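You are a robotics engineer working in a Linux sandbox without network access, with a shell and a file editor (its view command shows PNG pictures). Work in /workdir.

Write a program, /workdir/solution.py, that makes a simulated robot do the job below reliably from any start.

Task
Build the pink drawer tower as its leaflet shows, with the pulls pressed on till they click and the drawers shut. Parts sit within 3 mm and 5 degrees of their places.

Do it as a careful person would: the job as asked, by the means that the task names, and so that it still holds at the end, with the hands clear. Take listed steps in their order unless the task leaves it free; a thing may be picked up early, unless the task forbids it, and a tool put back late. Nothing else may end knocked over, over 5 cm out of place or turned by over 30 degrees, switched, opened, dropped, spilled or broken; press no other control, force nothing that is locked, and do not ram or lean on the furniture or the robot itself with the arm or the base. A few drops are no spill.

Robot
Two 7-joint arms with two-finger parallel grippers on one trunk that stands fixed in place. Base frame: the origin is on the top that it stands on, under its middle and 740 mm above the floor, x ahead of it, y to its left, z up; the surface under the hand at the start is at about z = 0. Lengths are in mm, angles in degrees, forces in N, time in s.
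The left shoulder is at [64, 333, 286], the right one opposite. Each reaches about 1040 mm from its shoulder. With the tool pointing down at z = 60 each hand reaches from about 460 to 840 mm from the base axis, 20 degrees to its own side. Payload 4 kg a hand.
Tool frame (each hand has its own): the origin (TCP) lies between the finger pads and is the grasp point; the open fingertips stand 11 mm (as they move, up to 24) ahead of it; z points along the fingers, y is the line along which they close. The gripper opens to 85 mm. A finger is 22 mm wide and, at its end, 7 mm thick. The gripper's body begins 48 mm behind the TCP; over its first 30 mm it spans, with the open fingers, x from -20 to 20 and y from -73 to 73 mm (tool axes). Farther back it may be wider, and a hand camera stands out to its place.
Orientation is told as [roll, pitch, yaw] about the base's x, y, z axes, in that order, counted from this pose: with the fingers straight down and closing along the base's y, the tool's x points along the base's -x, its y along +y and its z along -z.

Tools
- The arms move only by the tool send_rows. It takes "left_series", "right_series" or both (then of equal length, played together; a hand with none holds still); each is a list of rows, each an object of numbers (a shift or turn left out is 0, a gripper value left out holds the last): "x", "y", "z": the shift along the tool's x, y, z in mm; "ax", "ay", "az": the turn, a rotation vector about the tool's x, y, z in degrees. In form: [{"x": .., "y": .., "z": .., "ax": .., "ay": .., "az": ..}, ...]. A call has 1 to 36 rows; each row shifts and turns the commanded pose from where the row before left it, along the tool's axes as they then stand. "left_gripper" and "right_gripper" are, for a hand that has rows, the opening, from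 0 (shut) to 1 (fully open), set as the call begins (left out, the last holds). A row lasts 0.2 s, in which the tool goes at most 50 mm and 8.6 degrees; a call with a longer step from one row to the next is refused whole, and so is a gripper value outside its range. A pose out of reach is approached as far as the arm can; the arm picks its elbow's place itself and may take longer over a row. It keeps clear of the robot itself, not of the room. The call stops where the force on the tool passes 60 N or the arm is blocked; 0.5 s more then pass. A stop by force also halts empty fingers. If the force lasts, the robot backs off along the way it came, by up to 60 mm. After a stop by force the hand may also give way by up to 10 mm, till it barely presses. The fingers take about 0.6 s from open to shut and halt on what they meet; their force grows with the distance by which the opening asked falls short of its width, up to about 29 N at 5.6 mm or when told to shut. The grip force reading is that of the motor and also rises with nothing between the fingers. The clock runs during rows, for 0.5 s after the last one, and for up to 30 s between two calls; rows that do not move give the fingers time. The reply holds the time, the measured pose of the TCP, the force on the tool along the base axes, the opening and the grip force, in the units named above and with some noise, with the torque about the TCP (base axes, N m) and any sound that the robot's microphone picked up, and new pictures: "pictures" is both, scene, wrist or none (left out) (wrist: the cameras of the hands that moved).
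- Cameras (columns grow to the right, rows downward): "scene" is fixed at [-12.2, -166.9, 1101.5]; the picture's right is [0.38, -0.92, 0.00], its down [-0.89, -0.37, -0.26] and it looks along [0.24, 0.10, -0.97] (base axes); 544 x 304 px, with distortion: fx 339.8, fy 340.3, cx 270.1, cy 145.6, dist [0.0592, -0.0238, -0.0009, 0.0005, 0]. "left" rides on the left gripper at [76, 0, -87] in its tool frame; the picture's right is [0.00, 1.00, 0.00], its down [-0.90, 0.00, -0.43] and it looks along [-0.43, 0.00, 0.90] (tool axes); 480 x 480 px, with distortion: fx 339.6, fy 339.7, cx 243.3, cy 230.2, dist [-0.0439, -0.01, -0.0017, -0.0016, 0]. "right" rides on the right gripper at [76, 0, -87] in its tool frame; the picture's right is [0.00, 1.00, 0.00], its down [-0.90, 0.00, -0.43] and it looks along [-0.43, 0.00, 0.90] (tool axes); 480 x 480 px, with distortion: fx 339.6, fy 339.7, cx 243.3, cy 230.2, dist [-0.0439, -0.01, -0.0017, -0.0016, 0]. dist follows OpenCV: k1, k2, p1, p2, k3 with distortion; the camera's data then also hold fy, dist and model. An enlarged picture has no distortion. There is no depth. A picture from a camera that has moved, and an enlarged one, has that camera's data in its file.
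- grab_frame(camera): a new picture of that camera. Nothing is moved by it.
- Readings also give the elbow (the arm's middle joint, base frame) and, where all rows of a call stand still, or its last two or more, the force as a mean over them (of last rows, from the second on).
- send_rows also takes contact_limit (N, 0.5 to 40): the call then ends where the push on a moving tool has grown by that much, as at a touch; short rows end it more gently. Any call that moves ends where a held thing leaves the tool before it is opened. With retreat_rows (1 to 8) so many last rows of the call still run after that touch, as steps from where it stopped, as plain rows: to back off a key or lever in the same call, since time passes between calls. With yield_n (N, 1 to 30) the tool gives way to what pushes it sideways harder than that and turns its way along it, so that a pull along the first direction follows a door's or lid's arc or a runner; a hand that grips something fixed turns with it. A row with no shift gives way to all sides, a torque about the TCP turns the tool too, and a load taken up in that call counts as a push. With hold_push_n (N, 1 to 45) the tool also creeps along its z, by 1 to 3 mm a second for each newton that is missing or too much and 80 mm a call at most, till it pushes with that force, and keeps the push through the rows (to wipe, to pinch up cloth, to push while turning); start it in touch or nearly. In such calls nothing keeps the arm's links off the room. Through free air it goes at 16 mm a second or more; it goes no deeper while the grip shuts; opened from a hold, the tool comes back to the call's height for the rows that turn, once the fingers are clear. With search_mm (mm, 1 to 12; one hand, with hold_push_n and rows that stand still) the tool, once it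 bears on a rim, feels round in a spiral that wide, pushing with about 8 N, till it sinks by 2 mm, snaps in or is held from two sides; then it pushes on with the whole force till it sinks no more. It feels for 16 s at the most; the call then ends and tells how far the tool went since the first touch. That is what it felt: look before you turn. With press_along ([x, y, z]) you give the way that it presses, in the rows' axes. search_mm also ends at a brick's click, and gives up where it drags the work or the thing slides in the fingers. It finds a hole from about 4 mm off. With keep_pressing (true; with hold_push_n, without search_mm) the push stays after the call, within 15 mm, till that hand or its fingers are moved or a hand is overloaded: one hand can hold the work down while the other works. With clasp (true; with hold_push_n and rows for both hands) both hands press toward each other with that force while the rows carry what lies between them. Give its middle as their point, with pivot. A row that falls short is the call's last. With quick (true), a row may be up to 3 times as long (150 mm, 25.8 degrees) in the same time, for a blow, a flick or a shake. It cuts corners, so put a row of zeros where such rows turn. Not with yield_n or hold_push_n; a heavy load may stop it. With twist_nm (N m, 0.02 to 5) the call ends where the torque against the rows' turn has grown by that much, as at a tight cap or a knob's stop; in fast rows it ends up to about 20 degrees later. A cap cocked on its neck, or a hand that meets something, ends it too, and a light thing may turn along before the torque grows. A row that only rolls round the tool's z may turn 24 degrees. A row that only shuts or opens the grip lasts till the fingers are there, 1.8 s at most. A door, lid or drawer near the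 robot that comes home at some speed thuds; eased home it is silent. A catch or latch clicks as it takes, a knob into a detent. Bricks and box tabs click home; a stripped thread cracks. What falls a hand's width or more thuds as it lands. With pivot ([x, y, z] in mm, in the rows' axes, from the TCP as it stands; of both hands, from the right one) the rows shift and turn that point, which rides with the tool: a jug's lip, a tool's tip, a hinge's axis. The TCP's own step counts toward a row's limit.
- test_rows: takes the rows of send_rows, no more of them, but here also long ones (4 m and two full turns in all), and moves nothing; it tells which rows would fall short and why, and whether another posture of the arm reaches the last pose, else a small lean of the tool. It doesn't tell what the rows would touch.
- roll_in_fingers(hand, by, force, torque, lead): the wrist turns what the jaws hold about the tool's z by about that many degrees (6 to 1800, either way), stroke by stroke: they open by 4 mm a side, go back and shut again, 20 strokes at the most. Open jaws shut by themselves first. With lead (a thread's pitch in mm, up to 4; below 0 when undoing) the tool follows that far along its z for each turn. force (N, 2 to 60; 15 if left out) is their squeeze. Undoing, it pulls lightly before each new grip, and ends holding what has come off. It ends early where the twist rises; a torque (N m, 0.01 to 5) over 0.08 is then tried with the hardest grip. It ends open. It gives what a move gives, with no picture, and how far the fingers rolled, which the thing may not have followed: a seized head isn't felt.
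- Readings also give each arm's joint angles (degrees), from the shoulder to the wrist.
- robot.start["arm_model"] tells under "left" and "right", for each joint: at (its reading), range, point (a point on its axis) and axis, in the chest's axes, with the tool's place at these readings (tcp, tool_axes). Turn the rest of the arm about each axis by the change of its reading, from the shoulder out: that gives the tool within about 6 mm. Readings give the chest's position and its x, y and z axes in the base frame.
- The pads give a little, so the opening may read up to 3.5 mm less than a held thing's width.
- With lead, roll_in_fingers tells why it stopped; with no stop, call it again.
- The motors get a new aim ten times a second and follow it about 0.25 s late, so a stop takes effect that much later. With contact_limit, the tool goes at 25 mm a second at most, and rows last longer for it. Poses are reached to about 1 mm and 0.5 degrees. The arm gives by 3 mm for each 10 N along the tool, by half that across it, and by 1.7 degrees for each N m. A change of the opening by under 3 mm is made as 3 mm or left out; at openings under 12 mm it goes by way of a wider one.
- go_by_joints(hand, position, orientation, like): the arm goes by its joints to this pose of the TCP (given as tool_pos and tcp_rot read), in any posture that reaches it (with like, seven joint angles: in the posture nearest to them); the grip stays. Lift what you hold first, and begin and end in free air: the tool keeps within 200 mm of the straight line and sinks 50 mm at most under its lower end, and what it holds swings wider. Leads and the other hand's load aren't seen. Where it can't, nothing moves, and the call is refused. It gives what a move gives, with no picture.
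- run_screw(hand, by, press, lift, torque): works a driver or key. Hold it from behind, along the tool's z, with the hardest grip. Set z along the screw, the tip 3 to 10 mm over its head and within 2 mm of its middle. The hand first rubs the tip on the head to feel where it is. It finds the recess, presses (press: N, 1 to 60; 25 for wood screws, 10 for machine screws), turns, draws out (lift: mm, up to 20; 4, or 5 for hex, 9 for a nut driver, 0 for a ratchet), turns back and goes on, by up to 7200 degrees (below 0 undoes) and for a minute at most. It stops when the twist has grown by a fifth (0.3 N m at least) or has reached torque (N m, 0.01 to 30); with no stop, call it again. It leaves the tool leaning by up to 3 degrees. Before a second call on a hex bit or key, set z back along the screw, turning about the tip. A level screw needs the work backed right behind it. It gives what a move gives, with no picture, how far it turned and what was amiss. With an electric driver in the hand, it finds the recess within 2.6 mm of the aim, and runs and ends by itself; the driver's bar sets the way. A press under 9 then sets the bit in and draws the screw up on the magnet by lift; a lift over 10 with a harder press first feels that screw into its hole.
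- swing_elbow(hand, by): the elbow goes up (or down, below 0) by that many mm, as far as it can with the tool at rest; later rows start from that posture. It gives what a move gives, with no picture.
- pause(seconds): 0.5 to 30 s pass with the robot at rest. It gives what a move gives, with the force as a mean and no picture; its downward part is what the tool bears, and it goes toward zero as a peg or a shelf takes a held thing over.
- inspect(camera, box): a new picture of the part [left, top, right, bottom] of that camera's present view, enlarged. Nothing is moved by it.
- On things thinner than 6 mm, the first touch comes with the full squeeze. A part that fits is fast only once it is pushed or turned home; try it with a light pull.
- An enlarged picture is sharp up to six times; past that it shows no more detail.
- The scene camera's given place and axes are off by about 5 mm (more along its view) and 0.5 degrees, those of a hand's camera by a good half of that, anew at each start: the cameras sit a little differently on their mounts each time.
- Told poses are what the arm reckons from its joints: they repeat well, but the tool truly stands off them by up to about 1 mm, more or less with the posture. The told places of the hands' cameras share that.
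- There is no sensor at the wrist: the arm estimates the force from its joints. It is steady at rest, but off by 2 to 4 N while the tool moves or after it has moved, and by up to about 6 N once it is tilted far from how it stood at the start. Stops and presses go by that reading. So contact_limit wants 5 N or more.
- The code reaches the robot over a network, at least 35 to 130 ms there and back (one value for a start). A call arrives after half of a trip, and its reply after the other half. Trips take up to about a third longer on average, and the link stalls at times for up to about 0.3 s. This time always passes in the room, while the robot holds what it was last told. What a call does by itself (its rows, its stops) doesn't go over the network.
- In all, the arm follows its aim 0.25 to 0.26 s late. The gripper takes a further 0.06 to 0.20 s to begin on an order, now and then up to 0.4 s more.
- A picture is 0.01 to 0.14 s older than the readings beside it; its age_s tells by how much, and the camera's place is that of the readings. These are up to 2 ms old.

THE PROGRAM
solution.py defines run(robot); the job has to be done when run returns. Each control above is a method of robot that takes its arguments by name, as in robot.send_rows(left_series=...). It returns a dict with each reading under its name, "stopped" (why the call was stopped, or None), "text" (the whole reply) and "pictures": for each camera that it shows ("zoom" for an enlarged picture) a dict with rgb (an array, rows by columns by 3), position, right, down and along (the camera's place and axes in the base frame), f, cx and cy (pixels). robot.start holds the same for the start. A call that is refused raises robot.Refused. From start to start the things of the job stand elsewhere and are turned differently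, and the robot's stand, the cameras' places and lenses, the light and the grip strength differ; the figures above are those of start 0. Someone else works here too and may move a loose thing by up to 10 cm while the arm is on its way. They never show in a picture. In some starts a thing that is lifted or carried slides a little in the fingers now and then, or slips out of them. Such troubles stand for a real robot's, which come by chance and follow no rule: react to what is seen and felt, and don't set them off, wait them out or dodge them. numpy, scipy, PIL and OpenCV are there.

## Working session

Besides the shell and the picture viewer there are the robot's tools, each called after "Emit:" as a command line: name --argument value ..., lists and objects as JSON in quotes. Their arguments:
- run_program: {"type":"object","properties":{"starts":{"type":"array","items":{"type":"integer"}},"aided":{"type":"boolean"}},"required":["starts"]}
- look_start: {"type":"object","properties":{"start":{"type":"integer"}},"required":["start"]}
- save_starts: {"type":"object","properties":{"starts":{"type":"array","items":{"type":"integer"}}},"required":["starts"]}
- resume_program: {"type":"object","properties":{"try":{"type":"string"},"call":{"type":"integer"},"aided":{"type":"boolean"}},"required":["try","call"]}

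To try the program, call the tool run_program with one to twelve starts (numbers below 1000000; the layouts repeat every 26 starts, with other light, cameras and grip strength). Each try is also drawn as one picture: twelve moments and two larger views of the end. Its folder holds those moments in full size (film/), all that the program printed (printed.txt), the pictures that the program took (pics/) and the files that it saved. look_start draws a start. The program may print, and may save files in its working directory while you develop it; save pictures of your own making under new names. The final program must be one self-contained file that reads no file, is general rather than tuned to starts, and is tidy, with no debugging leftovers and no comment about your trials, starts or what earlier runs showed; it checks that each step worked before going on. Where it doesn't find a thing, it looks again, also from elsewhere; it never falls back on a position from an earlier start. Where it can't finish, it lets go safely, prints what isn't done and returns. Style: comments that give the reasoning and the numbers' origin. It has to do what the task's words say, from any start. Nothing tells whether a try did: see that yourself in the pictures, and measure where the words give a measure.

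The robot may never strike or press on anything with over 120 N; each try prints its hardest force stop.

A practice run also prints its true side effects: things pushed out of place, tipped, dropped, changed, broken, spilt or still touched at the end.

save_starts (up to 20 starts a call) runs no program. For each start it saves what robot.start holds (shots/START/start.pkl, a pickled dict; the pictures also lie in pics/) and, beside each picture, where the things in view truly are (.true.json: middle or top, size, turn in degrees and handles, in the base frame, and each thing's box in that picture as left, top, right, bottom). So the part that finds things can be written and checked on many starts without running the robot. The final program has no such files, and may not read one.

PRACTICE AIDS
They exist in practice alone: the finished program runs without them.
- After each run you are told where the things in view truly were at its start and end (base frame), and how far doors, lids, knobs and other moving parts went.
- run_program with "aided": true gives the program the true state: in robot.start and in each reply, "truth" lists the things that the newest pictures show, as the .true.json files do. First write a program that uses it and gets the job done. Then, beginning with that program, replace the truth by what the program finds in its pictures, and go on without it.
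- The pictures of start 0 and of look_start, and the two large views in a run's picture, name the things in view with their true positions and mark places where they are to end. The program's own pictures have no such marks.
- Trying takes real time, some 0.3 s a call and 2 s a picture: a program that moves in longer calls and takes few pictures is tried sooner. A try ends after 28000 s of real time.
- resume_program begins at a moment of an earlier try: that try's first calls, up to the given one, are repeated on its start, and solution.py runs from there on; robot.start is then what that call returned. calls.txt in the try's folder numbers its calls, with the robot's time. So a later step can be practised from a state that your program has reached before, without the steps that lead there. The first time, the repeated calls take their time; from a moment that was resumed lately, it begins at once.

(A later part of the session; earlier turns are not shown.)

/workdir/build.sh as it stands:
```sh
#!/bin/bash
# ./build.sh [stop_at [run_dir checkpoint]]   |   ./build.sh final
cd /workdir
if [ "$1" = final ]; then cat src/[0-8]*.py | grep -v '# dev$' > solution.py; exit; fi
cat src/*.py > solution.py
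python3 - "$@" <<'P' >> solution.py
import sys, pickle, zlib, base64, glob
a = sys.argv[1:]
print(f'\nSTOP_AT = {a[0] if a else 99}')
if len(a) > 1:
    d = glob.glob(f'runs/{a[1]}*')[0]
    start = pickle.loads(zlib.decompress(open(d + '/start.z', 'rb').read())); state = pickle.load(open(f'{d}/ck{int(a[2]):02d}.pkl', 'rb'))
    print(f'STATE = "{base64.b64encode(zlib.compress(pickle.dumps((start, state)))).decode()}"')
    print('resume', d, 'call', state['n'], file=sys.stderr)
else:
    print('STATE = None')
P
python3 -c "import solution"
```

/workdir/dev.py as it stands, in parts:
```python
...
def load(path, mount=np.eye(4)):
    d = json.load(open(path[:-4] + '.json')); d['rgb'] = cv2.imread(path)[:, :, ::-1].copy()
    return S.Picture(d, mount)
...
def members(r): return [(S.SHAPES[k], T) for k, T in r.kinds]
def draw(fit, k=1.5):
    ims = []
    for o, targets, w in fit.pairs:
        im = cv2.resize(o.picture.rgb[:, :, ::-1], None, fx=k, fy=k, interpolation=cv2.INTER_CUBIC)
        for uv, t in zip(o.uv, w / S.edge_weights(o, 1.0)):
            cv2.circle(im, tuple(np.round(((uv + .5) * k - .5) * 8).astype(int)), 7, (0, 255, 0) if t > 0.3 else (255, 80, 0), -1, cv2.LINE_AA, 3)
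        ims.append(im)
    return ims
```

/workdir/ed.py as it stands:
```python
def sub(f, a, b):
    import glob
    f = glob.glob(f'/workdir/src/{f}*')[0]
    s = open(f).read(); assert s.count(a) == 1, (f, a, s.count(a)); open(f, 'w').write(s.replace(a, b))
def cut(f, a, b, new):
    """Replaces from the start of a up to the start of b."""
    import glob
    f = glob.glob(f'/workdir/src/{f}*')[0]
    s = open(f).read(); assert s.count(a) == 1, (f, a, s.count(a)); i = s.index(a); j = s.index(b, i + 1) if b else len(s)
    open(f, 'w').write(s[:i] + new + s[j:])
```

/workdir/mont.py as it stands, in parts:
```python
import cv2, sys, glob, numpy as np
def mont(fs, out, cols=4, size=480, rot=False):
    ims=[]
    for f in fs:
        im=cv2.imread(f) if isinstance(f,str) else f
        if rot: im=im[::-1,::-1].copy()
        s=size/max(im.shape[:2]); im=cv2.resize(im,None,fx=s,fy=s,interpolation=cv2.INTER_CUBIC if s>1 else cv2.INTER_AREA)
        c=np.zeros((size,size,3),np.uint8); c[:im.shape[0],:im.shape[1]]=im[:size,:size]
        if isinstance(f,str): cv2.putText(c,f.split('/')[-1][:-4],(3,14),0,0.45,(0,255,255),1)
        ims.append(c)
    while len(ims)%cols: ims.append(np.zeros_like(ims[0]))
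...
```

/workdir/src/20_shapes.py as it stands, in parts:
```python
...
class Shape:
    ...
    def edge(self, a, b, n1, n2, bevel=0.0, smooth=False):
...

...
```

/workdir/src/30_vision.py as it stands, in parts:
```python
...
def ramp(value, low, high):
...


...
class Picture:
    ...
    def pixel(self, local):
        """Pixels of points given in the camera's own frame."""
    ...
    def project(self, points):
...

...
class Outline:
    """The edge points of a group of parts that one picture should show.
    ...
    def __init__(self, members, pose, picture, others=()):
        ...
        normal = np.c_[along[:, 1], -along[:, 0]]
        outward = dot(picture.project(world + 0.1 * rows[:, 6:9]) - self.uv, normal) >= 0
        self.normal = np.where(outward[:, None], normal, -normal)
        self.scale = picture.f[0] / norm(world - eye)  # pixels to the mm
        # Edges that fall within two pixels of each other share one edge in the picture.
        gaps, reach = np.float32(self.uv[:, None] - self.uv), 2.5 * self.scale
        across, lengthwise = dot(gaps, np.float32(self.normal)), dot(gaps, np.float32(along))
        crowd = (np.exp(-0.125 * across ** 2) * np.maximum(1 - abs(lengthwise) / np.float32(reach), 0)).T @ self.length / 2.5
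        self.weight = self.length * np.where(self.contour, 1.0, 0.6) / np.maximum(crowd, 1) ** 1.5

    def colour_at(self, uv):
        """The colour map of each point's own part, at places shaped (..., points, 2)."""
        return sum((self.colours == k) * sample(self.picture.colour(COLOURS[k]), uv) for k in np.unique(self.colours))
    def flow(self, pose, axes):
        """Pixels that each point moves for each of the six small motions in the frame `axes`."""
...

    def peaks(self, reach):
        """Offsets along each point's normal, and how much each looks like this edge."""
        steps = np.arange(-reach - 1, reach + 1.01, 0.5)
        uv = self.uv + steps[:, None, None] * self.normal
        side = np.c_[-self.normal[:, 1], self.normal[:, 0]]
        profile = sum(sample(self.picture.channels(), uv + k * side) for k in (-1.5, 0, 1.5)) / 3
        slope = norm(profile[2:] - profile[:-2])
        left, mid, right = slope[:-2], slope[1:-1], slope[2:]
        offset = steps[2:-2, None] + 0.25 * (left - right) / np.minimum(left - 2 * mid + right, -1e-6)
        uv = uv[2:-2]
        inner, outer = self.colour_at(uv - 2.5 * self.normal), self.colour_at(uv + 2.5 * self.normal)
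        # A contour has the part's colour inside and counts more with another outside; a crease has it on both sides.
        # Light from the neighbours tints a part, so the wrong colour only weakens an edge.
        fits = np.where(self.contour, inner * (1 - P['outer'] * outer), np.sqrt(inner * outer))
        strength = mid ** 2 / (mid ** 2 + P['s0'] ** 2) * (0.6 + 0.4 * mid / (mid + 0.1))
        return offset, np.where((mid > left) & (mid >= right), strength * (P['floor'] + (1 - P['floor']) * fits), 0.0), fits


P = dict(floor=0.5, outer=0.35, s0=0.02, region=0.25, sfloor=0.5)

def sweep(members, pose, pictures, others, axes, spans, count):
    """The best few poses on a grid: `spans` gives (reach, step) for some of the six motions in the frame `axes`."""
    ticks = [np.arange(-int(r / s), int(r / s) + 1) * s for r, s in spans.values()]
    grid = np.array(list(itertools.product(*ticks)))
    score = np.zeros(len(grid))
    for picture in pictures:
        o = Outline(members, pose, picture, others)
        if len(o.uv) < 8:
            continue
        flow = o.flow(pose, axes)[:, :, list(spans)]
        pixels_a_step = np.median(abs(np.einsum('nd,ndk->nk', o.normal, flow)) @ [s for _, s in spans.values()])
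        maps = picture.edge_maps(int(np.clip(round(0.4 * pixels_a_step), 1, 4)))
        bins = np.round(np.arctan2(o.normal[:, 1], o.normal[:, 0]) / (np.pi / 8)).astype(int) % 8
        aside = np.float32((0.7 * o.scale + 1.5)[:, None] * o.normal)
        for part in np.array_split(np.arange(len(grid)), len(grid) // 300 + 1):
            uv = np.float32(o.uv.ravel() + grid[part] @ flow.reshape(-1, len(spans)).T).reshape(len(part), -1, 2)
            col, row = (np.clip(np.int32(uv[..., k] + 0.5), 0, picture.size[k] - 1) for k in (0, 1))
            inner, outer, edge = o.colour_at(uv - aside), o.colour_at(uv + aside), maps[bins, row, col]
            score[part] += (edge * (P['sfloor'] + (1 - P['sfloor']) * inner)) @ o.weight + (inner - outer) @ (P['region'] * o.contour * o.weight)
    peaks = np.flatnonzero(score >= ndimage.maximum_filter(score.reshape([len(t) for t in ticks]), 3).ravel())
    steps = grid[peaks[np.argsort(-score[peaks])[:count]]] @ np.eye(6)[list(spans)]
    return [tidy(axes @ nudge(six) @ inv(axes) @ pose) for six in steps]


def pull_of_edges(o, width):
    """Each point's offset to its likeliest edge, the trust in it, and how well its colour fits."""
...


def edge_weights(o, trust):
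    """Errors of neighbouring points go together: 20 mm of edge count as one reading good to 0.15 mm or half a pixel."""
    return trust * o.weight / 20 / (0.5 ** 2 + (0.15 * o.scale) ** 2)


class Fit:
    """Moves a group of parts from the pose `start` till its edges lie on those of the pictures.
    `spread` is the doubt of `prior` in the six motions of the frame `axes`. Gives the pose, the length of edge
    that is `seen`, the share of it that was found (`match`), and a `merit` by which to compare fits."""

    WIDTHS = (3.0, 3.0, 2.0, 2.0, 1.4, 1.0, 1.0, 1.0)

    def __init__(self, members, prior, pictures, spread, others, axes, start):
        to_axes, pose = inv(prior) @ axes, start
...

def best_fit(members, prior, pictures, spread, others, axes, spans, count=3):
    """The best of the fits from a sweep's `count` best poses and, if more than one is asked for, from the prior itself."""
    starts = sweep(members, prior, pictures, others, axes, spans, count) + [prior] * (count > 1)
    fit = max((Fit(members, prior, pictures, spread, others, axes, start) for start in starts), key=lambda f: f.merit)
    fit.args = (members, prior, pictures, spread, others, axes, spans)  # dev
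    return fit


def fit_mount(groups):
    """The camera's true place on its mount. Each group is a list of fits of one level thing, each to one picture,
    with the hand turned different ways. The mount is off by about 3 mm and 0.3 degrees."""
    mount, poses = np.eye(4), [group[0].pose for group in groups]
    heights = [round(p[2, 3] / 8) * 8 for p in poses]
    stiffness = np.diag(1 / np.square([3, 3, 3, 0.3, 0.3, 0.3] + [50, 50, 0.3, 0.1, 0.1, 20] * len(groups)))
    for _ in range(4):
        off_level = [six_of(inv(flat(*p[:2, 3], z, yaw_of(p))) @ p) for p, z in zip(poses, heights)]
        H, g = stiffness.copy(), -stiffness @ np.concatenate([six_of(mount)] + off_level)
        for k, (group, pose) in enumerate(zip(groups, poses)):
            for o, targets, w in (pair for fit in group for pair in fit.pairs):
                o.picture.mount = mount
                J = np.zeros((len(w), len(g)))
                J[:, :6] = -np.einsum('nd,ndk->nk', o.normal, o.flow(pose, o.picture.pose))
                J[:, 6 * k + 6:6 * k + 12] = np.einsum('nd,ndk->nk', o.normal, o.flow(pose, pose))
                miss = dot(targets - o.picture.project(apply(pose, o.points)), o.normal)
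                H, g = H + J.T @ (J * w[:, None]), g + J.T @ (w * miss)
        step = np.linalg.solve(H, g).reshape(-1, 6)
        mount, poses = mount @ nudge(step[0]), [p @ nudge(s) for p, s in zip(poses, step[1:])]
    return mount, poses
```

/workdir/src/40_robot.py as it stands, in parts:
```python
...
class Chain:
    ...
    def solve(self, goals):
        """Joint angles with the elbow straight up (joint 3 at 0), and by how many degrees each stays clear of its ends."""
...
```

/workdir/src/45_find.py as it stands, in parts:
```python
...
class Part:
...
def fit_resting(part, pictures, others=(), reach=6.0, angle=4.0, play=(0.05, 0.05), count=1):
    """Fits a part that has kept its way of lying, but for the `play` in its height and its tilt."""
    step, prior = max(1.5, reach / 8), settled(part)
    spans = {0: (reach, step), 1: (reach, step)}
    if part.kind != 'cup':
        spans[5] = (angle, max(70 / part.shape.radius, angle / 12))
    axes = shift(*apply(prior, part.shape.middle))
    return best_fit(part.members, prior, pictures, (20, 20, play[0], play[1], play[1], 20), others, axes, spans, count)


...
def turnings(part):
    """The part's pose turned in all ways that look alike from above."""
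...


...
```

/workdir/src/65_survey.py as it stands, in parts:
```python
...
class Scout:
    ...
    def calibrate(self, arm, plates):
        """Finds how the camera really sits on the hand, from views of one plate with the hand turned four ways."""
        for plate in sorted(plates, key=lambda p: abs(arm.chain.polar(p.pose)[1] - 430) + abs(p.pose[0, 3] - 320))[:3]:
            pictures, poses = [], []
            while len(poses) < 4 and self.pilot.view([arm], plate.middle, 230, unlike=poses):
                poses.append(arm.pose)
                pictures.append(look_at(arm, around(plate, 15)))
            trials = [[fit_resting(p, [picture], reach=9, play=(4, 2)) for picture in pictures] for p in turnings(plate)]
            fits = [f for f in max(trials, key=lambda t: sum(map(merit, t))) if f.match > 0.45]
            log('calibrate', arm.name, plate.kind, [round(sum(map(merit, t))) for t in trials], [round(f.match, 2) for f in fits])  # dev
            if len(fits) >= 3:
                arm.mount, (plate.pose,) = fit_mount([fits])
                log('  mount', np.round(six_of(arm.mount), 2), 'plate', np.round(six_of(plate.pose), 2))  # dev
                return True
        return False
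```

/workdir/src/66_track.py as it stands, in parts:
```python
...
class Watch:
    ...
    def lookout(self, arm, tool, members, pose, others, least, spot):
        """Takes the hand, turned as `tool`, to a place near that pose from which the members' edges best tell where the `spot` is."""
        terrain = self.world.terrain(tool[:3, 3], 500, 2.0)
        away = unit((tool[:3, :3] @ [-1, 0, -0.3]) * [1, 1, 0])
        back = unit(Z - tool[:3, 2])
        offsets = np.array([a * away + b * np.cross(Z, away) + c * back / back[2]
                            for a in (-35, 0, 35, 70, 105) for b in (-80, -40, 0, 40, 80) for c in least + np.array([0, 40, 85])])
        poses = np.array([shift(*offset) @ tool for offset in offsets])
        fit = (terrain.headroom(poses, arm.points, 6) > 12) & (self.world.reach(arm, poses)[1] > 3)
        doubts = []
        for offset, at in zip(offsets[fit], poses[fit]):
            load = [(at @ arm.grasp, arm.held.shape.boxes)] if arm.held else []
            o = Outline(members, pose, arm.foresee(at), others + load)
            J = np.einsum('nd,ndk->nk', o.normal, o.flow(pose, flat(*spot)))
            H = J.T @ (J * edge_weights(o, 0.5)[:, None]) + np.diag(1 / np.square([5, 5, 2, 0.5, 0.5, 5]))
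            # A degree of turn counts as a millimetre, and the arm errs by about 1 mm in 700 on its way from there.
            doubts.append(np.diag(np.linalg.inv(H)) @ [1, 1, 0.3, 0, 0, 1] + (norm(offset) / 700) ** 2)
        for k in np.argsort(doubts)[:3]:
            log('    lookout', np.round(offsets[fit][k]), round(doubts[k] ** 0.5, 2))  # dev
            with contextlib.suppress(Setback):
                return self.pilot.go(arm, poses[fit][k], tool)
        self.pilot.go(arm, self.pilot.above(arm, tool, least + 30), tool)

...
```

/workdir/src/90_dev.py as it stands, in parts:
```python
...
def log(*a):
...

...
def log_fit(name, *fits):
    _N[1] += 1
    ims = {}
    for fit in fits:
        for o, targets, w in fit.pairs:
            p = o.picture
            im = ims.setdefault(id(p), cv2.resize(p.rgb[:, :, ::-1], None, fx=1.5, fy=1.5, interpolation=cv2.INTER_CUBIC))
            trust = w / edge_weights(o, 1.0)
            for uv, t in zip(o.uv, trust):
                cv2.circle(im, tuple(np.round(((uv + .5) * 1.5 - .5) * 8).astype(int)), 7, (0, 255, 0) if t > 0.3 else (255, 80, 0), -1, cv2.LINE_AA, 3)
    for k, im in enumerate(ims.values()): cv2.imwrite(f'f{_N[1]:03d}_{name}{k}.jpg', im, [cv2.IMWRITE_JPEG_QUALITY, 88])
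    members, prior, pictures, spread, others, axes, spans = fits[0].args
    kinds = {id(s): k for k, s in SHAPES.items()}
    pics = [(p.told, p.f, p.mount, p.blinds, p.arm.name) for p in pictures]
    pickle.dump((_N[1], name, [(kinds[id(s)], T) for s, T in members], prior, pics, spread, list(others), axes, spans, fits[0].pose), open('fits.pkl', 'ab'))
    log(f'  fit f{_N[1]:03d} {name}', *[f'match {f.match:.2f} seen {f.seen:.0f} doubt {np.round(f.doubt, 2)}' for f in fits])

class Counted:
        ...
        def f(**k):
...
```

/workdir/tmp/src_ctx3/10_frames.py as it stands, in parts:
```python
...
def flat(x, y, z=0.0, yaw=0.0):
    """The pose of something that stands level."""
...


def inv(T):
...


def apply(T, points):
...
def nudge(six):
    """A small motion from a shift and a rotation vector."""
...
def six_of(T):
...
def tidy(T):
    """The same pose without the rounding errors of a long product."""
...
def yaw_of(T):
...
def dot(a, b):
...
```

View /workdir/tmp/m.png

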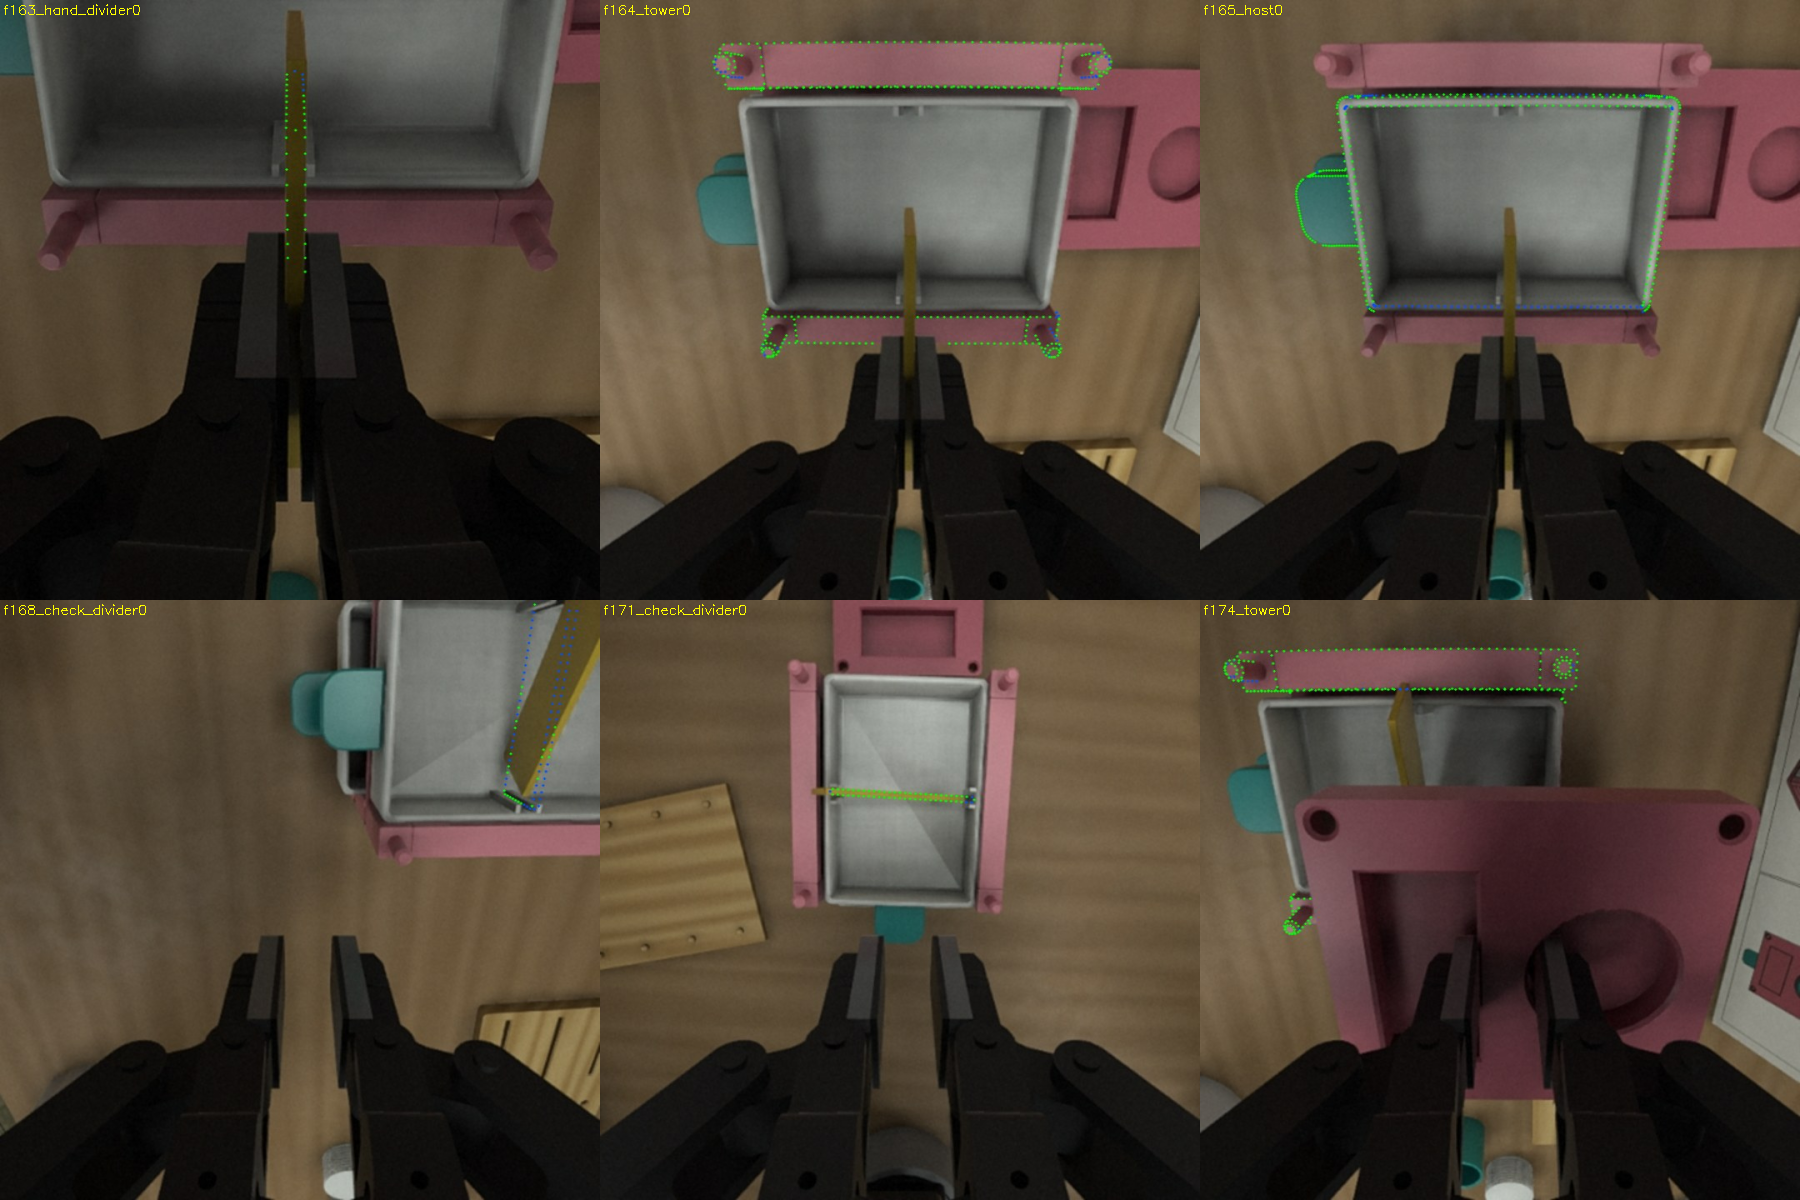

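```bash
cd /workdir; python3 - <<'E'
from ed import *
cut('30', "class Fit:", "def best_fit(", '''def leverage(J, weights, stiffness):
    """How much of a pose each edge point decides. The ends of a long thin part are short, but they alone fix it lengthwise."""
    return weights * dot(J @ np.linalg.inv(stiffness + J.T @ (J * weights[:, None])), J)


class Fit:
    """Moves a group of parts from the pose `start` till its edges lie on those of the pictures.
    `spread` is the doubt of `prior` in the six motions of the frame `axes`. Gives the pose, the length of edge
    that is `seen`, the share of it that was found (`match`), and a `merit` by which to compare fits."""

    WIDTHS = (3.0, 3.0, 2.0, 2.0, 1.4, 1.0, 1.0, 1.0)

    def __init__(self, members, prior, pictures, spread, others, axes, start):
        to_axes, self.pose = inv(prior) @ axes, start
        stiffness = np.diag(1 / np.square(spread))
        self.seen = self.match = self.merit = 0.0
        self.plain = self.colour = self.doubt = 0.0  # dev
        for width in self.WIDTHS:
            here = self.pose @ to_axes
            off, rows, self.pairs = six_of(inv(axes) @ here), [], []
            for o in (Outline(members, self.pose, picture, others) for picture in pictures):
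                if len(o.uv):
                    offset, trust, colour = pull_of_edges(o, width)
                    rows.append((o.gradient(self.pose, here), offset, trust, colour, o.weight, o.firmness))
                    self.pairs.append((o, o.uv + offset[:, None] * o.normal, trust * o.firmness))
            if not rows:
                return
            J, offset, trust, colour, weight, firmness = map(np.concatenate, zip(*rows))
            pulls = J.T * trust * firmness
            self.pose = tidy(here @ nudge(np.linalg.solve(stiffness + pulls @ J, pulls @ offset - stiffness @ off)) @ inv(to_axes))
        self.seen, say = weight.sum(), leverage(J, 0.5 * firmness, stiffness)
        share = P['plain'] * weight / self.seen + (1 - P['plain']) * say / say.sum()
        self.match = trust @ share * ramp(colour @ weight / self.seen, 0.05, 0.4)
        self.merit = self.seen * (self.match - 0.25) - P['pen'] * off @ stiffness @ off
        self.plain, self.colour = trust @ weight / self.seen, colour @ weight / self.seen  # dev
        self.doubt = np.sqrt(np.diag(np.linalg.inv(stiffness + pulls @ J)))  # dev


P['pen'] = 2.0
P['plain'] = 0.3


''')
cut('30', "def edge_weights(o, trust):", "def leverage(", "")
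sub('30', "/ np.maximum(crowd, 1) ** 1.5\n", """/ np.maximum(crowd, 1) ** 1.5
        # Errors of neighbouring points go together: 20 mm of edge count as one reading good to 0.15 mm or half a pixel.
        self.firmness = self.weight / 20 / (0.5 ** 2 + (0.15 * self.scale) ** 2)
""")
sub('30', "    def peaks(self, reach):", '''    def gradient(self, pose, axes):
        """The same across each point's edge."""
        return np.einsum('nd,ndk->nk', self.normal, self.flow(pose, axes))

    def peaks(self, reach):''')
sub('30', "-np.einsum('nd,ndk->nk', o.normal, o.flow(pose, o.picture.pose))", "-o.gradient(pose, o.picture.pose)")
cut('30', "def fit_mount(groups):", None, '''def fit_mount(fits):
    """The camera's true place on its mount, and the pose of a plate on the table, from fits of that plate to one picture each,
    with the hand turned different ways. The mount is off by about 4 mm and 0.3 degrees."""
    mount, pose = fits[0].pairs[0][0].picture.mount, fits[0].pose
    stiffness = np.diag(1 / np.square([4, 4, 4, 0.3, 0.3, 0.3, 50, 50, 0.3, 0.1, 0.1, 20]))
    for _ in range(4):
        H, g = stiffness.copy(), -stiffness @ np.r_[six_of(mount), six_of(inv(flat(*pose[:2, 3], 0, yaw_of(pose))) @ pose)]
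        for o, targets, w in (pair for fit in fits for pair in fit.pairs):
            o.picture.mount = mount
            J = np.c_[-o.gradient(pose, o.picture.pose), o.gradient(pose, pose)]
            miss = dot(targets - o.picture.project(apply(pose, o.points)), o.normal)
            H, g = H + J.T @ (J * w[:, None]), g + J.T @ (w * miss)
        step = np.linalg.solve(H, g)
        mount, pose = mount @ nudge(step[:6]), pose @ nudge(step[6:])
    return mount, pose
''')
# the sweep weights by leverage too
sub('30', """        pixels_a_step = np.median(abs(np.einsum('nd,ndk->nk', o.normal, flow)) @ [s for _, s in spans.values()])
""", """        J = np.einsum('nd,ndk->nk', o.normal, flow) * [s for _, s in spans.values()]
        pixels_a_step, say = np.median(abs(J).sum(1)), leverage(J, o.firmness, 0.1 * np.eye(len(spans)))
        weight = P['splain'] * o.weight + (1 - P['splain']) * say / say.sum() * o.weight.sum()
""")
sub('30', "* inner)) @ o.weight + (inner - outer) @ (P['region'] * o.contour * o.weight)", "* inner)) @ weight + (inner - outer) @ (P['region'] * o.contour * weight)")
sub('30', "region=0.25, sfloor=0.5)", "region=0.25, sfloor=0.5, splain=0.3)")
sub('66', """            J = np.einsum('nd,ndk->nk', o.normal, o.flow(pose, flat(*spot)))
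            H = J.T @ (J * edge_weights(o, 0.5)[:, None]) +""", """            J = o.gradient(pose, flat(*spot))
            H = 0.5 * J.T * o.firmness @ J +""")
sub('90', "trust = w / edge_weights(o, 1.0)", "trust = w / o.firmness")
sub('45', "    if part.kind != 'cup':\n        spans[5]", "    if play[0] > 2:\n        spans[2] = (2 * play[0], play[0] / 2)\n    if part.kind != 'cup':\n        spans[5]")
cut('65', "            trials = [[fit_resting(p, [picture]", None, '''            trials = [[fit_resting(p, [picture], reach=12, play=(6, 0.5), count=2) for picture in pictures] for p in turnings(plate)[::2]]
            fits = [f for f in max(trials, key=lambda t: sum(map(merit, t))) if f.match > 0.45]
            log('calibrate', arm.name, plate.kind, [round(sum(map(merit, t))) for t in trials], [round(float(f.match), 2) for f in fits])  # dev
            for _ in range(3):
                if len(fits) >= 3:
                    mount, plate.pose = fit_mount(fits)
                    for picture in pictures:
                        picture.mount = mount
                    fits = [f for f in (fit_resting(plate, [p], reach=3, play=(1.5, 0.3), count=2) for p in pictures) if f.match > 0.5]
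                    log('  mount', np.round(six_of(mount), 2), 'plate', np.round(six_of(plate.pose), 2), [round(float(f.match), 2) for f in fits])  # dev
            if len(fits) >= 3:
                arm.mount = mount
                return True
        return False
''')
E
sed -i 's|w / S.edge_weights(o, 1.0)|w / o.firmness|' dev.py; ./build.sh; cat > t17.py <<'E'
from dev import *
import sys, pickle, time
for run in sys.argv[1:]:
    d = glob.glob(f'runs/{run}*')[0]; st = pickle.load(open(d+'/ck01.pkl','rb')); base = st['parts'][st['tower'][0]][1]
    zs = sorted(glob.glob(d+'/pics/*zoom*.png'))[4:8]
    pictures = [load(z) for z in zs]; plate = S.Part('base', base); t=time.time()
    trials = [[S.fit_resting(p, [picture], reach=12, play=(6, 0.5), count=2) for picture in pictures] for p in S.turnings(plate)[::2]]
    fits = max(trials, key=lambda t: sum(map(S.merit, t))); print([round(sum(map(S.merit,t))) for t in trials], np.array([f.match for f in fits]), time.time()-t)
    for _ in range(3):
        mount, plate.pose = S.fit_mount(fits)
        for p in pictures: p.mount = mount
        fits = [S.fit_resting(plate, [p], reach=3, play=(1.5, 0.3), count=2) for p in pictures]
        print(S.six_of(mount), S.six_of(plate.pose), np.array([f.match for f in fits]), np.array([f.plain for f in fits]))
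E
python3 t17.py 021_start36 021_start41 021_start28
```

```text
[961, 611] [0.73 0.73 0.76 0.68] 8.668179988861084
[ 1.4   1.25  7.9   0.17 -0.14 -0.07] [284.38 -24.71   0.05   0.01   0.03 -82.54] [0.73 0.73 0.76 0.67] [0.74 0.74 0.77 0.68]
[ 1.32  1.12  7.94  0.15 -0.12 -0.05] [284.4  -24.68   0.05  -0.     0.01 -82.53] [0.73 0.73 0.76 0.67] [0.74 0.74 0.77 0.68]
[ 1.32  1.12  7.94  0.15 -0.12 -0.05] [284.41 -24.68   0.05  -0.     0.01 -82.53] [0.73 0.73 0.76 0.68] [0.74 0.74 0.77 0.68]
[972, 636] [0.74 0.76 0.75 0.71] 7.697035312652588
[ 1.99 -2.4   4.    0.   -0.26  0.01] [345.95   4.1    0.07  -0.06   0.01 -89.94] [0.73 0.76 0.74 0.7 ] [0.74 0.77 0.76 0.71]
[ 2.02 -2.4   4.01 -0.   -0.27  0.  ] [345.95   4.1    0.06  -0.06   0.   -89.94] [0.73 0.76 0.74 0.7 ] [0.74 0.77 0.76 0.72]
[ 2.02 -2.41  4.02 -0.   -0.27  0.  ] [345.95   4.1    0.06  -0.06   0.   -89.93] [0.73 0.76 0.74 0.7 ] [0.74 0.77 0.76 0.72]
[900, 617] [0.73 0.74 0.71 0.69] 8.53706693649292
[ 0.61  3.41  1.32 -0.26  0.14  0.06] [ 284.86  -65.5    -0.12   -0.05    0.04 -149.2 ] [0.73 0.73 0.72 0.69] [0.74 0.75 0.73 0.7 ]
[ 0.57  3.4   1.29 -0.27  0.14  0.06] [ 284.87  -65.5    -0.09   -0.05    0.04 -149.21] [0.73 0.74 0.72 0.68] [0.74 0.75 0.73 0.7 ]
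[ 0.58  3.41  1.29 -0.27  0.14  0.07] [ 284.87  -65.5    -0.09   -0.05    0.04 -149.22] [0.73 0.74 0.72 0.68] [0.74 0.75 0.73 0.7 ]
```

```bash
cd /workdir; python3 - <<'E'
from ed import *
cut('65', "            for _ in range(3):\n                if len(fits) >= 3:", None, '''            if len(fits) >= 3:
                mount, plate.pose = fit_mount(fits)
                for picture in pictures:
                    picture.mount = mount
                proof = fit_resting(plate, pictures, reach=3, play=(0.3, 0.1))
                log('  mount', np.round(six_of(mount), 2), 'plate', np.round(six_of(plate.pose), 2), round(proof.match, 2))  # dev
                if proof.match > 0.5:
                    arm.mount = mount
                    return True
        return False
''')
E
./build.sh; cat > t18.py <<'E'
from dev import *
import sys, collections
res = collections.defaultdict(list)
for run in sys.argv[1].split(','):
    for r in fits(run, tuple(sys.argv[2:]) or None):
        axes = r.axes if r.axes is not None else r.prior
        f = S.Fit(members(r), r.prior, pictures(r), r.spread, r.others, axes, r.pose)
        res[r.name].append((f.match, f.plain, r.n))
for k, v in sorted(res.items()):
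    v = np.array(v); print(f'{k:14s} n{len(v):3d} new', np.percentile(v[:,0], [0,10,50,90]), 'plain', np.percentile(v[:,1], [0,10,50,90]), v[v[:,0].argsort()[:3],2])
E
python3 t18.py 021_start44 > tmp/a.txt & python3 t13.py 021_start44,020_start34 wall pull divider drawer | awk '{$1=$1};1' | cut -c1-130; wait; cat tmp/a.txt
```

```text
wall 44 6 [-1.18 1.23 0.29 0.8 -0.1 -0.93] [0.42 0.42] recover [1.2 0.2 0.2 1.9] 0.5s
wall 44 11 [-1.18 0.8 0.17 0.42 0.17 0.11] [0.47 0.47] recover [0.9 0.7 3. 0.3] 0.6s
wall 44 39 [ 0.06 0.62 0.03 0.22 -0.02 -0.59] [0.34 0.34 0.34] recover [1.2 1.2 1.3 1.2] 1.0s
wall 44 44 [ 0.03 0.86 -0.53 1.02 0.32 0.11] [0.6 0.6] recover [0.1 0.1 0.2 0.8] 0.6s
wall 44 72 [-0.35 0.8 0.4 0.74 0.06 0. ] [0.5 0.5] recover [0.7 0.4 0.2 0.3] 0.6s
wall 44 77 [ 0.46 1.08 -0.52 0.81 0.34 -0.07] [0.6 0.6] recover [0.3 0.6 0.5 0.3] 0.5s
wall 34 6 [ 0.72 -0.66 -0.15 -0.07 -0.09 -0.11] [0.48 0.48] recover [0.6 0.4 0.3 0.3] 0.6s
wall 34 14 [-0.42 0.07 -0.32 -0.06 0.21 -0.15] [0.53 0.53] recover [0.3 0.2 0.7 0.2] 0.5s
wall 34 19 [-0.61 -0.21 0.23 -0.22 0.07 -0.05] [0.52 0.52] recover [1. 0.4 0.6 0.3] 0.6s
wall 34 57 [-0.25 -0.09 -0.34 -0.1 0.14 0.08] [0.46 0.46] recover [0.2 0.7 0.3 0.1] 1.1s
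wall 34 64 [ 0.3 0.24 -0.3 0.07 0.55 -0.31] [0.61 0.61] recover [0.2 0.4 0.2 0.1] 0.5s
wall 34 100 [0.43 0.05 0.38 0.04 0.24 0.17] [0.53 0.53] recover [0.2 0.9 0.3 0.2] 1.2s
wall 34 105 [ 1.01 -0.8 0.48 -0.33 -0.36 -0.07] [0.57 0.57] recover [0.3 0.4 0.5 0.6] 1.1s
pull 44 21 [-1.75 0.2 -0.73 0.09 0.23 -0.36] [0.37 0.38 0.39] recover [1.5 3.2 2.5 2. ] 0.7s
pull 44 54 [-1.49 0.17 -0.35 -0.24 0.29 0.08] [0.69 0.72] recover [4.8 1. 1.6 1.1] 0.5s
pull 44 87 [-0.43 0.25 -0.11 -0.1 -0.81 0.25] [0.72 0.72] recover [0.7 1.5 1.8 1.8] 0.4s
pull 34 31 [-1.48 -0.13 -1.92 -0.25 0.67 0.47] [0.55 0.56] recover [2.4 1.1 1. 0.3] 0.3s
pull 34 78 [ 0.88 0.37 -0.5 -0.29 -2.99 0.34] [0.53 0.54] recover [8. 0.4 1.2 2.8] 0.4s
pull 34 81 [-0.75 -0.14 -1.01 0.19 1.2 -0.04] [0.68 0.67] recover [0.2 1.7 0.1 0.2] 0.3s
pull 34 115 [-0.19 -0.16 -0.91 0.18 -2.29 -0.11] [0.59 0.59] recover [6.7 5. 2.1 5.9] 0.4s
pull 34 118 [-0.97 -0.16 -1.5 0.2 -0.86 -0.05] [0.63 0.63] recover [0.2 0.2 0.1 2.7] 0.4s
divider 44 28 [-0.17 0.19 -0.37 0.25 -0.26 0.27] [0.69 0.69] recover [8. 6.8 1.1 2.8] 0.4s
divider 44 61 [-0.65 0.27 -0.51 0.1 -0.56 0.35] [0.63 0.64] recover [7.3 3.9 3.6 2.6] 0.4s
divider 44 94 [-0.64 0.09 -0.19 0.07 -0.24 -0.08] [0.67 0.68] recover [6.1 4. 4.6 6.2] 0.4s
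divider 34 38 [-1.25 0.02 -0.11 0.02 -0.81 0.32] [0.67 0.67] recover [5.5 4.7 9.9 7.8] 0.4s
divider 34 88 [-1.34 0.19 -0.14 -0.04 -0.73 0.35] [0.64 0.67] recover [5.6 1.5 4.8 7.4] 0.3s
divider 34 125 [-1.4 0.24 -0. -0.04 -0.9 0.55] [0.69 0.69] recover [7.9 8.3 6.2 8.7] 0.3s
drawer 44 16 [-0.17 0.17 0.1 -0.11 -0.08 0.47] [0.52 0.52] recover [0.4 6.6 0.3 0.7] 1.2s
drawer 44 49 [-0.62 0.04 0.84 -0.02 -0.06 -0.03] [0.51 0.51] recover [ 6.4 0.8 2.8 11. ] 0.7s
drawer 44 82 [-0.56 -0.44 -0.26 -0.67 0.14 -0.08] [0.5 0.5] recover [6.7 0.8 5.7 5.2] 0.7s
drawer 34 26 [ 0.32 0.06 1.02 -0.28 -0.11 -0.07] [0.52 0.52] recover [0.3 0.3 2.8 0.3] 0.7s
drawer 34 69 [ 0.02 0.25 0.28 0.02 -0.22 0.17] [0.45 0.46] recover [0.9 0.8 1.4 0.9] 0.7s
drawer 34 110 [ 0.29 0.4 0.44 0.49 -0.04 0.15] [0.49 0.5 ] recover [1.5 1.4 3.5 0.6] 0.9s
check_cup      n  1 new [0.5 0.5 0.5 0.5] plain [0.52 0.52 0.52 0.52] [108.]
check_divider  n  3 new [0.6  0.61 0.62 0.67] plain [0.65 0.65 0.67 0.74] [66. 99. 33.]
check_drawer   n  3 new [0.63 0.64 0.69 0.7 ] plain [0.62 0.63 0.69 0.69] [85. 52. 19.]
check_pull     n  3 new [0.61 0.61 0.64 0.71] plain [0.62 0.62 0.65 0.72] [26. 92. 59.]
check_shelf    n  2 new [0.59 0.6  0.64 0.68] plain [0.58 0.59 0.63 0.67] [70. 37.]
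check_top      n  1 new [0.63 0.63 0.63 0.63] plain [0.61 0.61 0.61 0.61] [103.]
check_wall     n  6 new [0.55 0.56 0.59 0.6 ] plain [0.58 0.58 0.61 0.64] [47. 14. 75.]
hand_cup       n  1 new [0.5 0.5 0.5 0.5] plain [0.5 0.5 0.5 0.5] [105.]
hand_divider   n  3 new [0.63 0.64 0.67 0.68] plain [0.63 0.63 0.64 0.66] [61. 94. 28.]
hand_drawer    n  3 new [0.5  0.51 0.51 0.51] plain [0.49 0.49 0.5  0.53] [82. 49. 16.]
hand_pull      n  3 new [0.32 0.4  0.7  0.72] plain [0.34 0.41 0.72 0.74] [21. 87. 54.]
hand_shelf     n  2 new [0.59 0.6  0.62 0.64] plain [0.61 0.61 0.62 0.64] [68. 35.]
hand_top       n  1 new [0.66 0.66 0.66 0.66] plain [0.65 0.65 0.65 0.65] [101.]
hand_wall      n  6 new [0.42 0.45 0.5  0.6 ] plain [0.45 0.47 0.52 0.59] [ 6. 11. 39.]
host           n 32 new [0.   0.29 0.36 0.65] plain [0.   0.4  0.49 0.65] [ 91. 136. 146.]
see_base       n  1 new [0.72 0.72 0.72 0.72] plain [0.74 0.74 0.74 0.74] [1.]
see_cup        n  1 new [0.47 0.47 0.47 0.47] plain [0.49 0.49 0.49 0.49] [104.]
see_divider    n  3 new [0.72 0.72 0.72 0.73] plain [0.76 0.76 0.77 0.77] [27. 60. 93.]
see_drawer     n  3 new [0.74 0.75 0.76 0.76] plain [0.74 0.74 0.75 0.76] [15. 81. 48.]
see_pull       n  6 new [0.5  0.52 0.61 0.64] plain [0.5  0.52 0.63 0.65] [ 4. 20.  2.]
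see_shelf      n  2 new [0.61 0.62 0.64 0.67] plain [0.6  0.61 0.63 0.66] [67. 34.]
see_top        n  1 new [0.72 0.72 0.72 0.72] plain [0.71 0.71 0.71 0.71] [100.]
see_wall       n  6 new [0.63 0.63 0.65 0.68] plain [0.66 0.66 0.69 0.73] [76. 10. 71.]
tower          n 55 new [0.55 0.58 0.68 0.7 ] plain [0.54 0.57 0.68 0.73] [74. 79. 40.]
```

```bash
cd /workdir; python3 mont.py tmp/m.png 4 450 runs/021_start28/f004*.jpg runs/021_start28/f021*.jpg runs/021_start36/f002*.jpg runs/021_start36/f003*.jpg;  grep -E "  part (pull|board|div)" runs/021_start28/log.txt | cut -c14-100
```

```text
  part divider [ 410.8 -323.6    4. ] 90.2 0.0 0.66
  part divider [ 497.3 -324.3    4. ] 89.6 0.0 0.71
  part pull [ 595.8 -388.7    8.1] 159.6 30.4 0.7
  part pull [ 632.3 -328.3    8.1] -173.0 30.4 0.62
  part pull [ 434.1 -435.8    8.1] 119.5 30.4 0.55
  part divider [ 455.5 -323.6    4. ] 90.0 0.0 0.49
  part board [ 454.8 -319.8    0. ] -89.9 0.0 0.0
```

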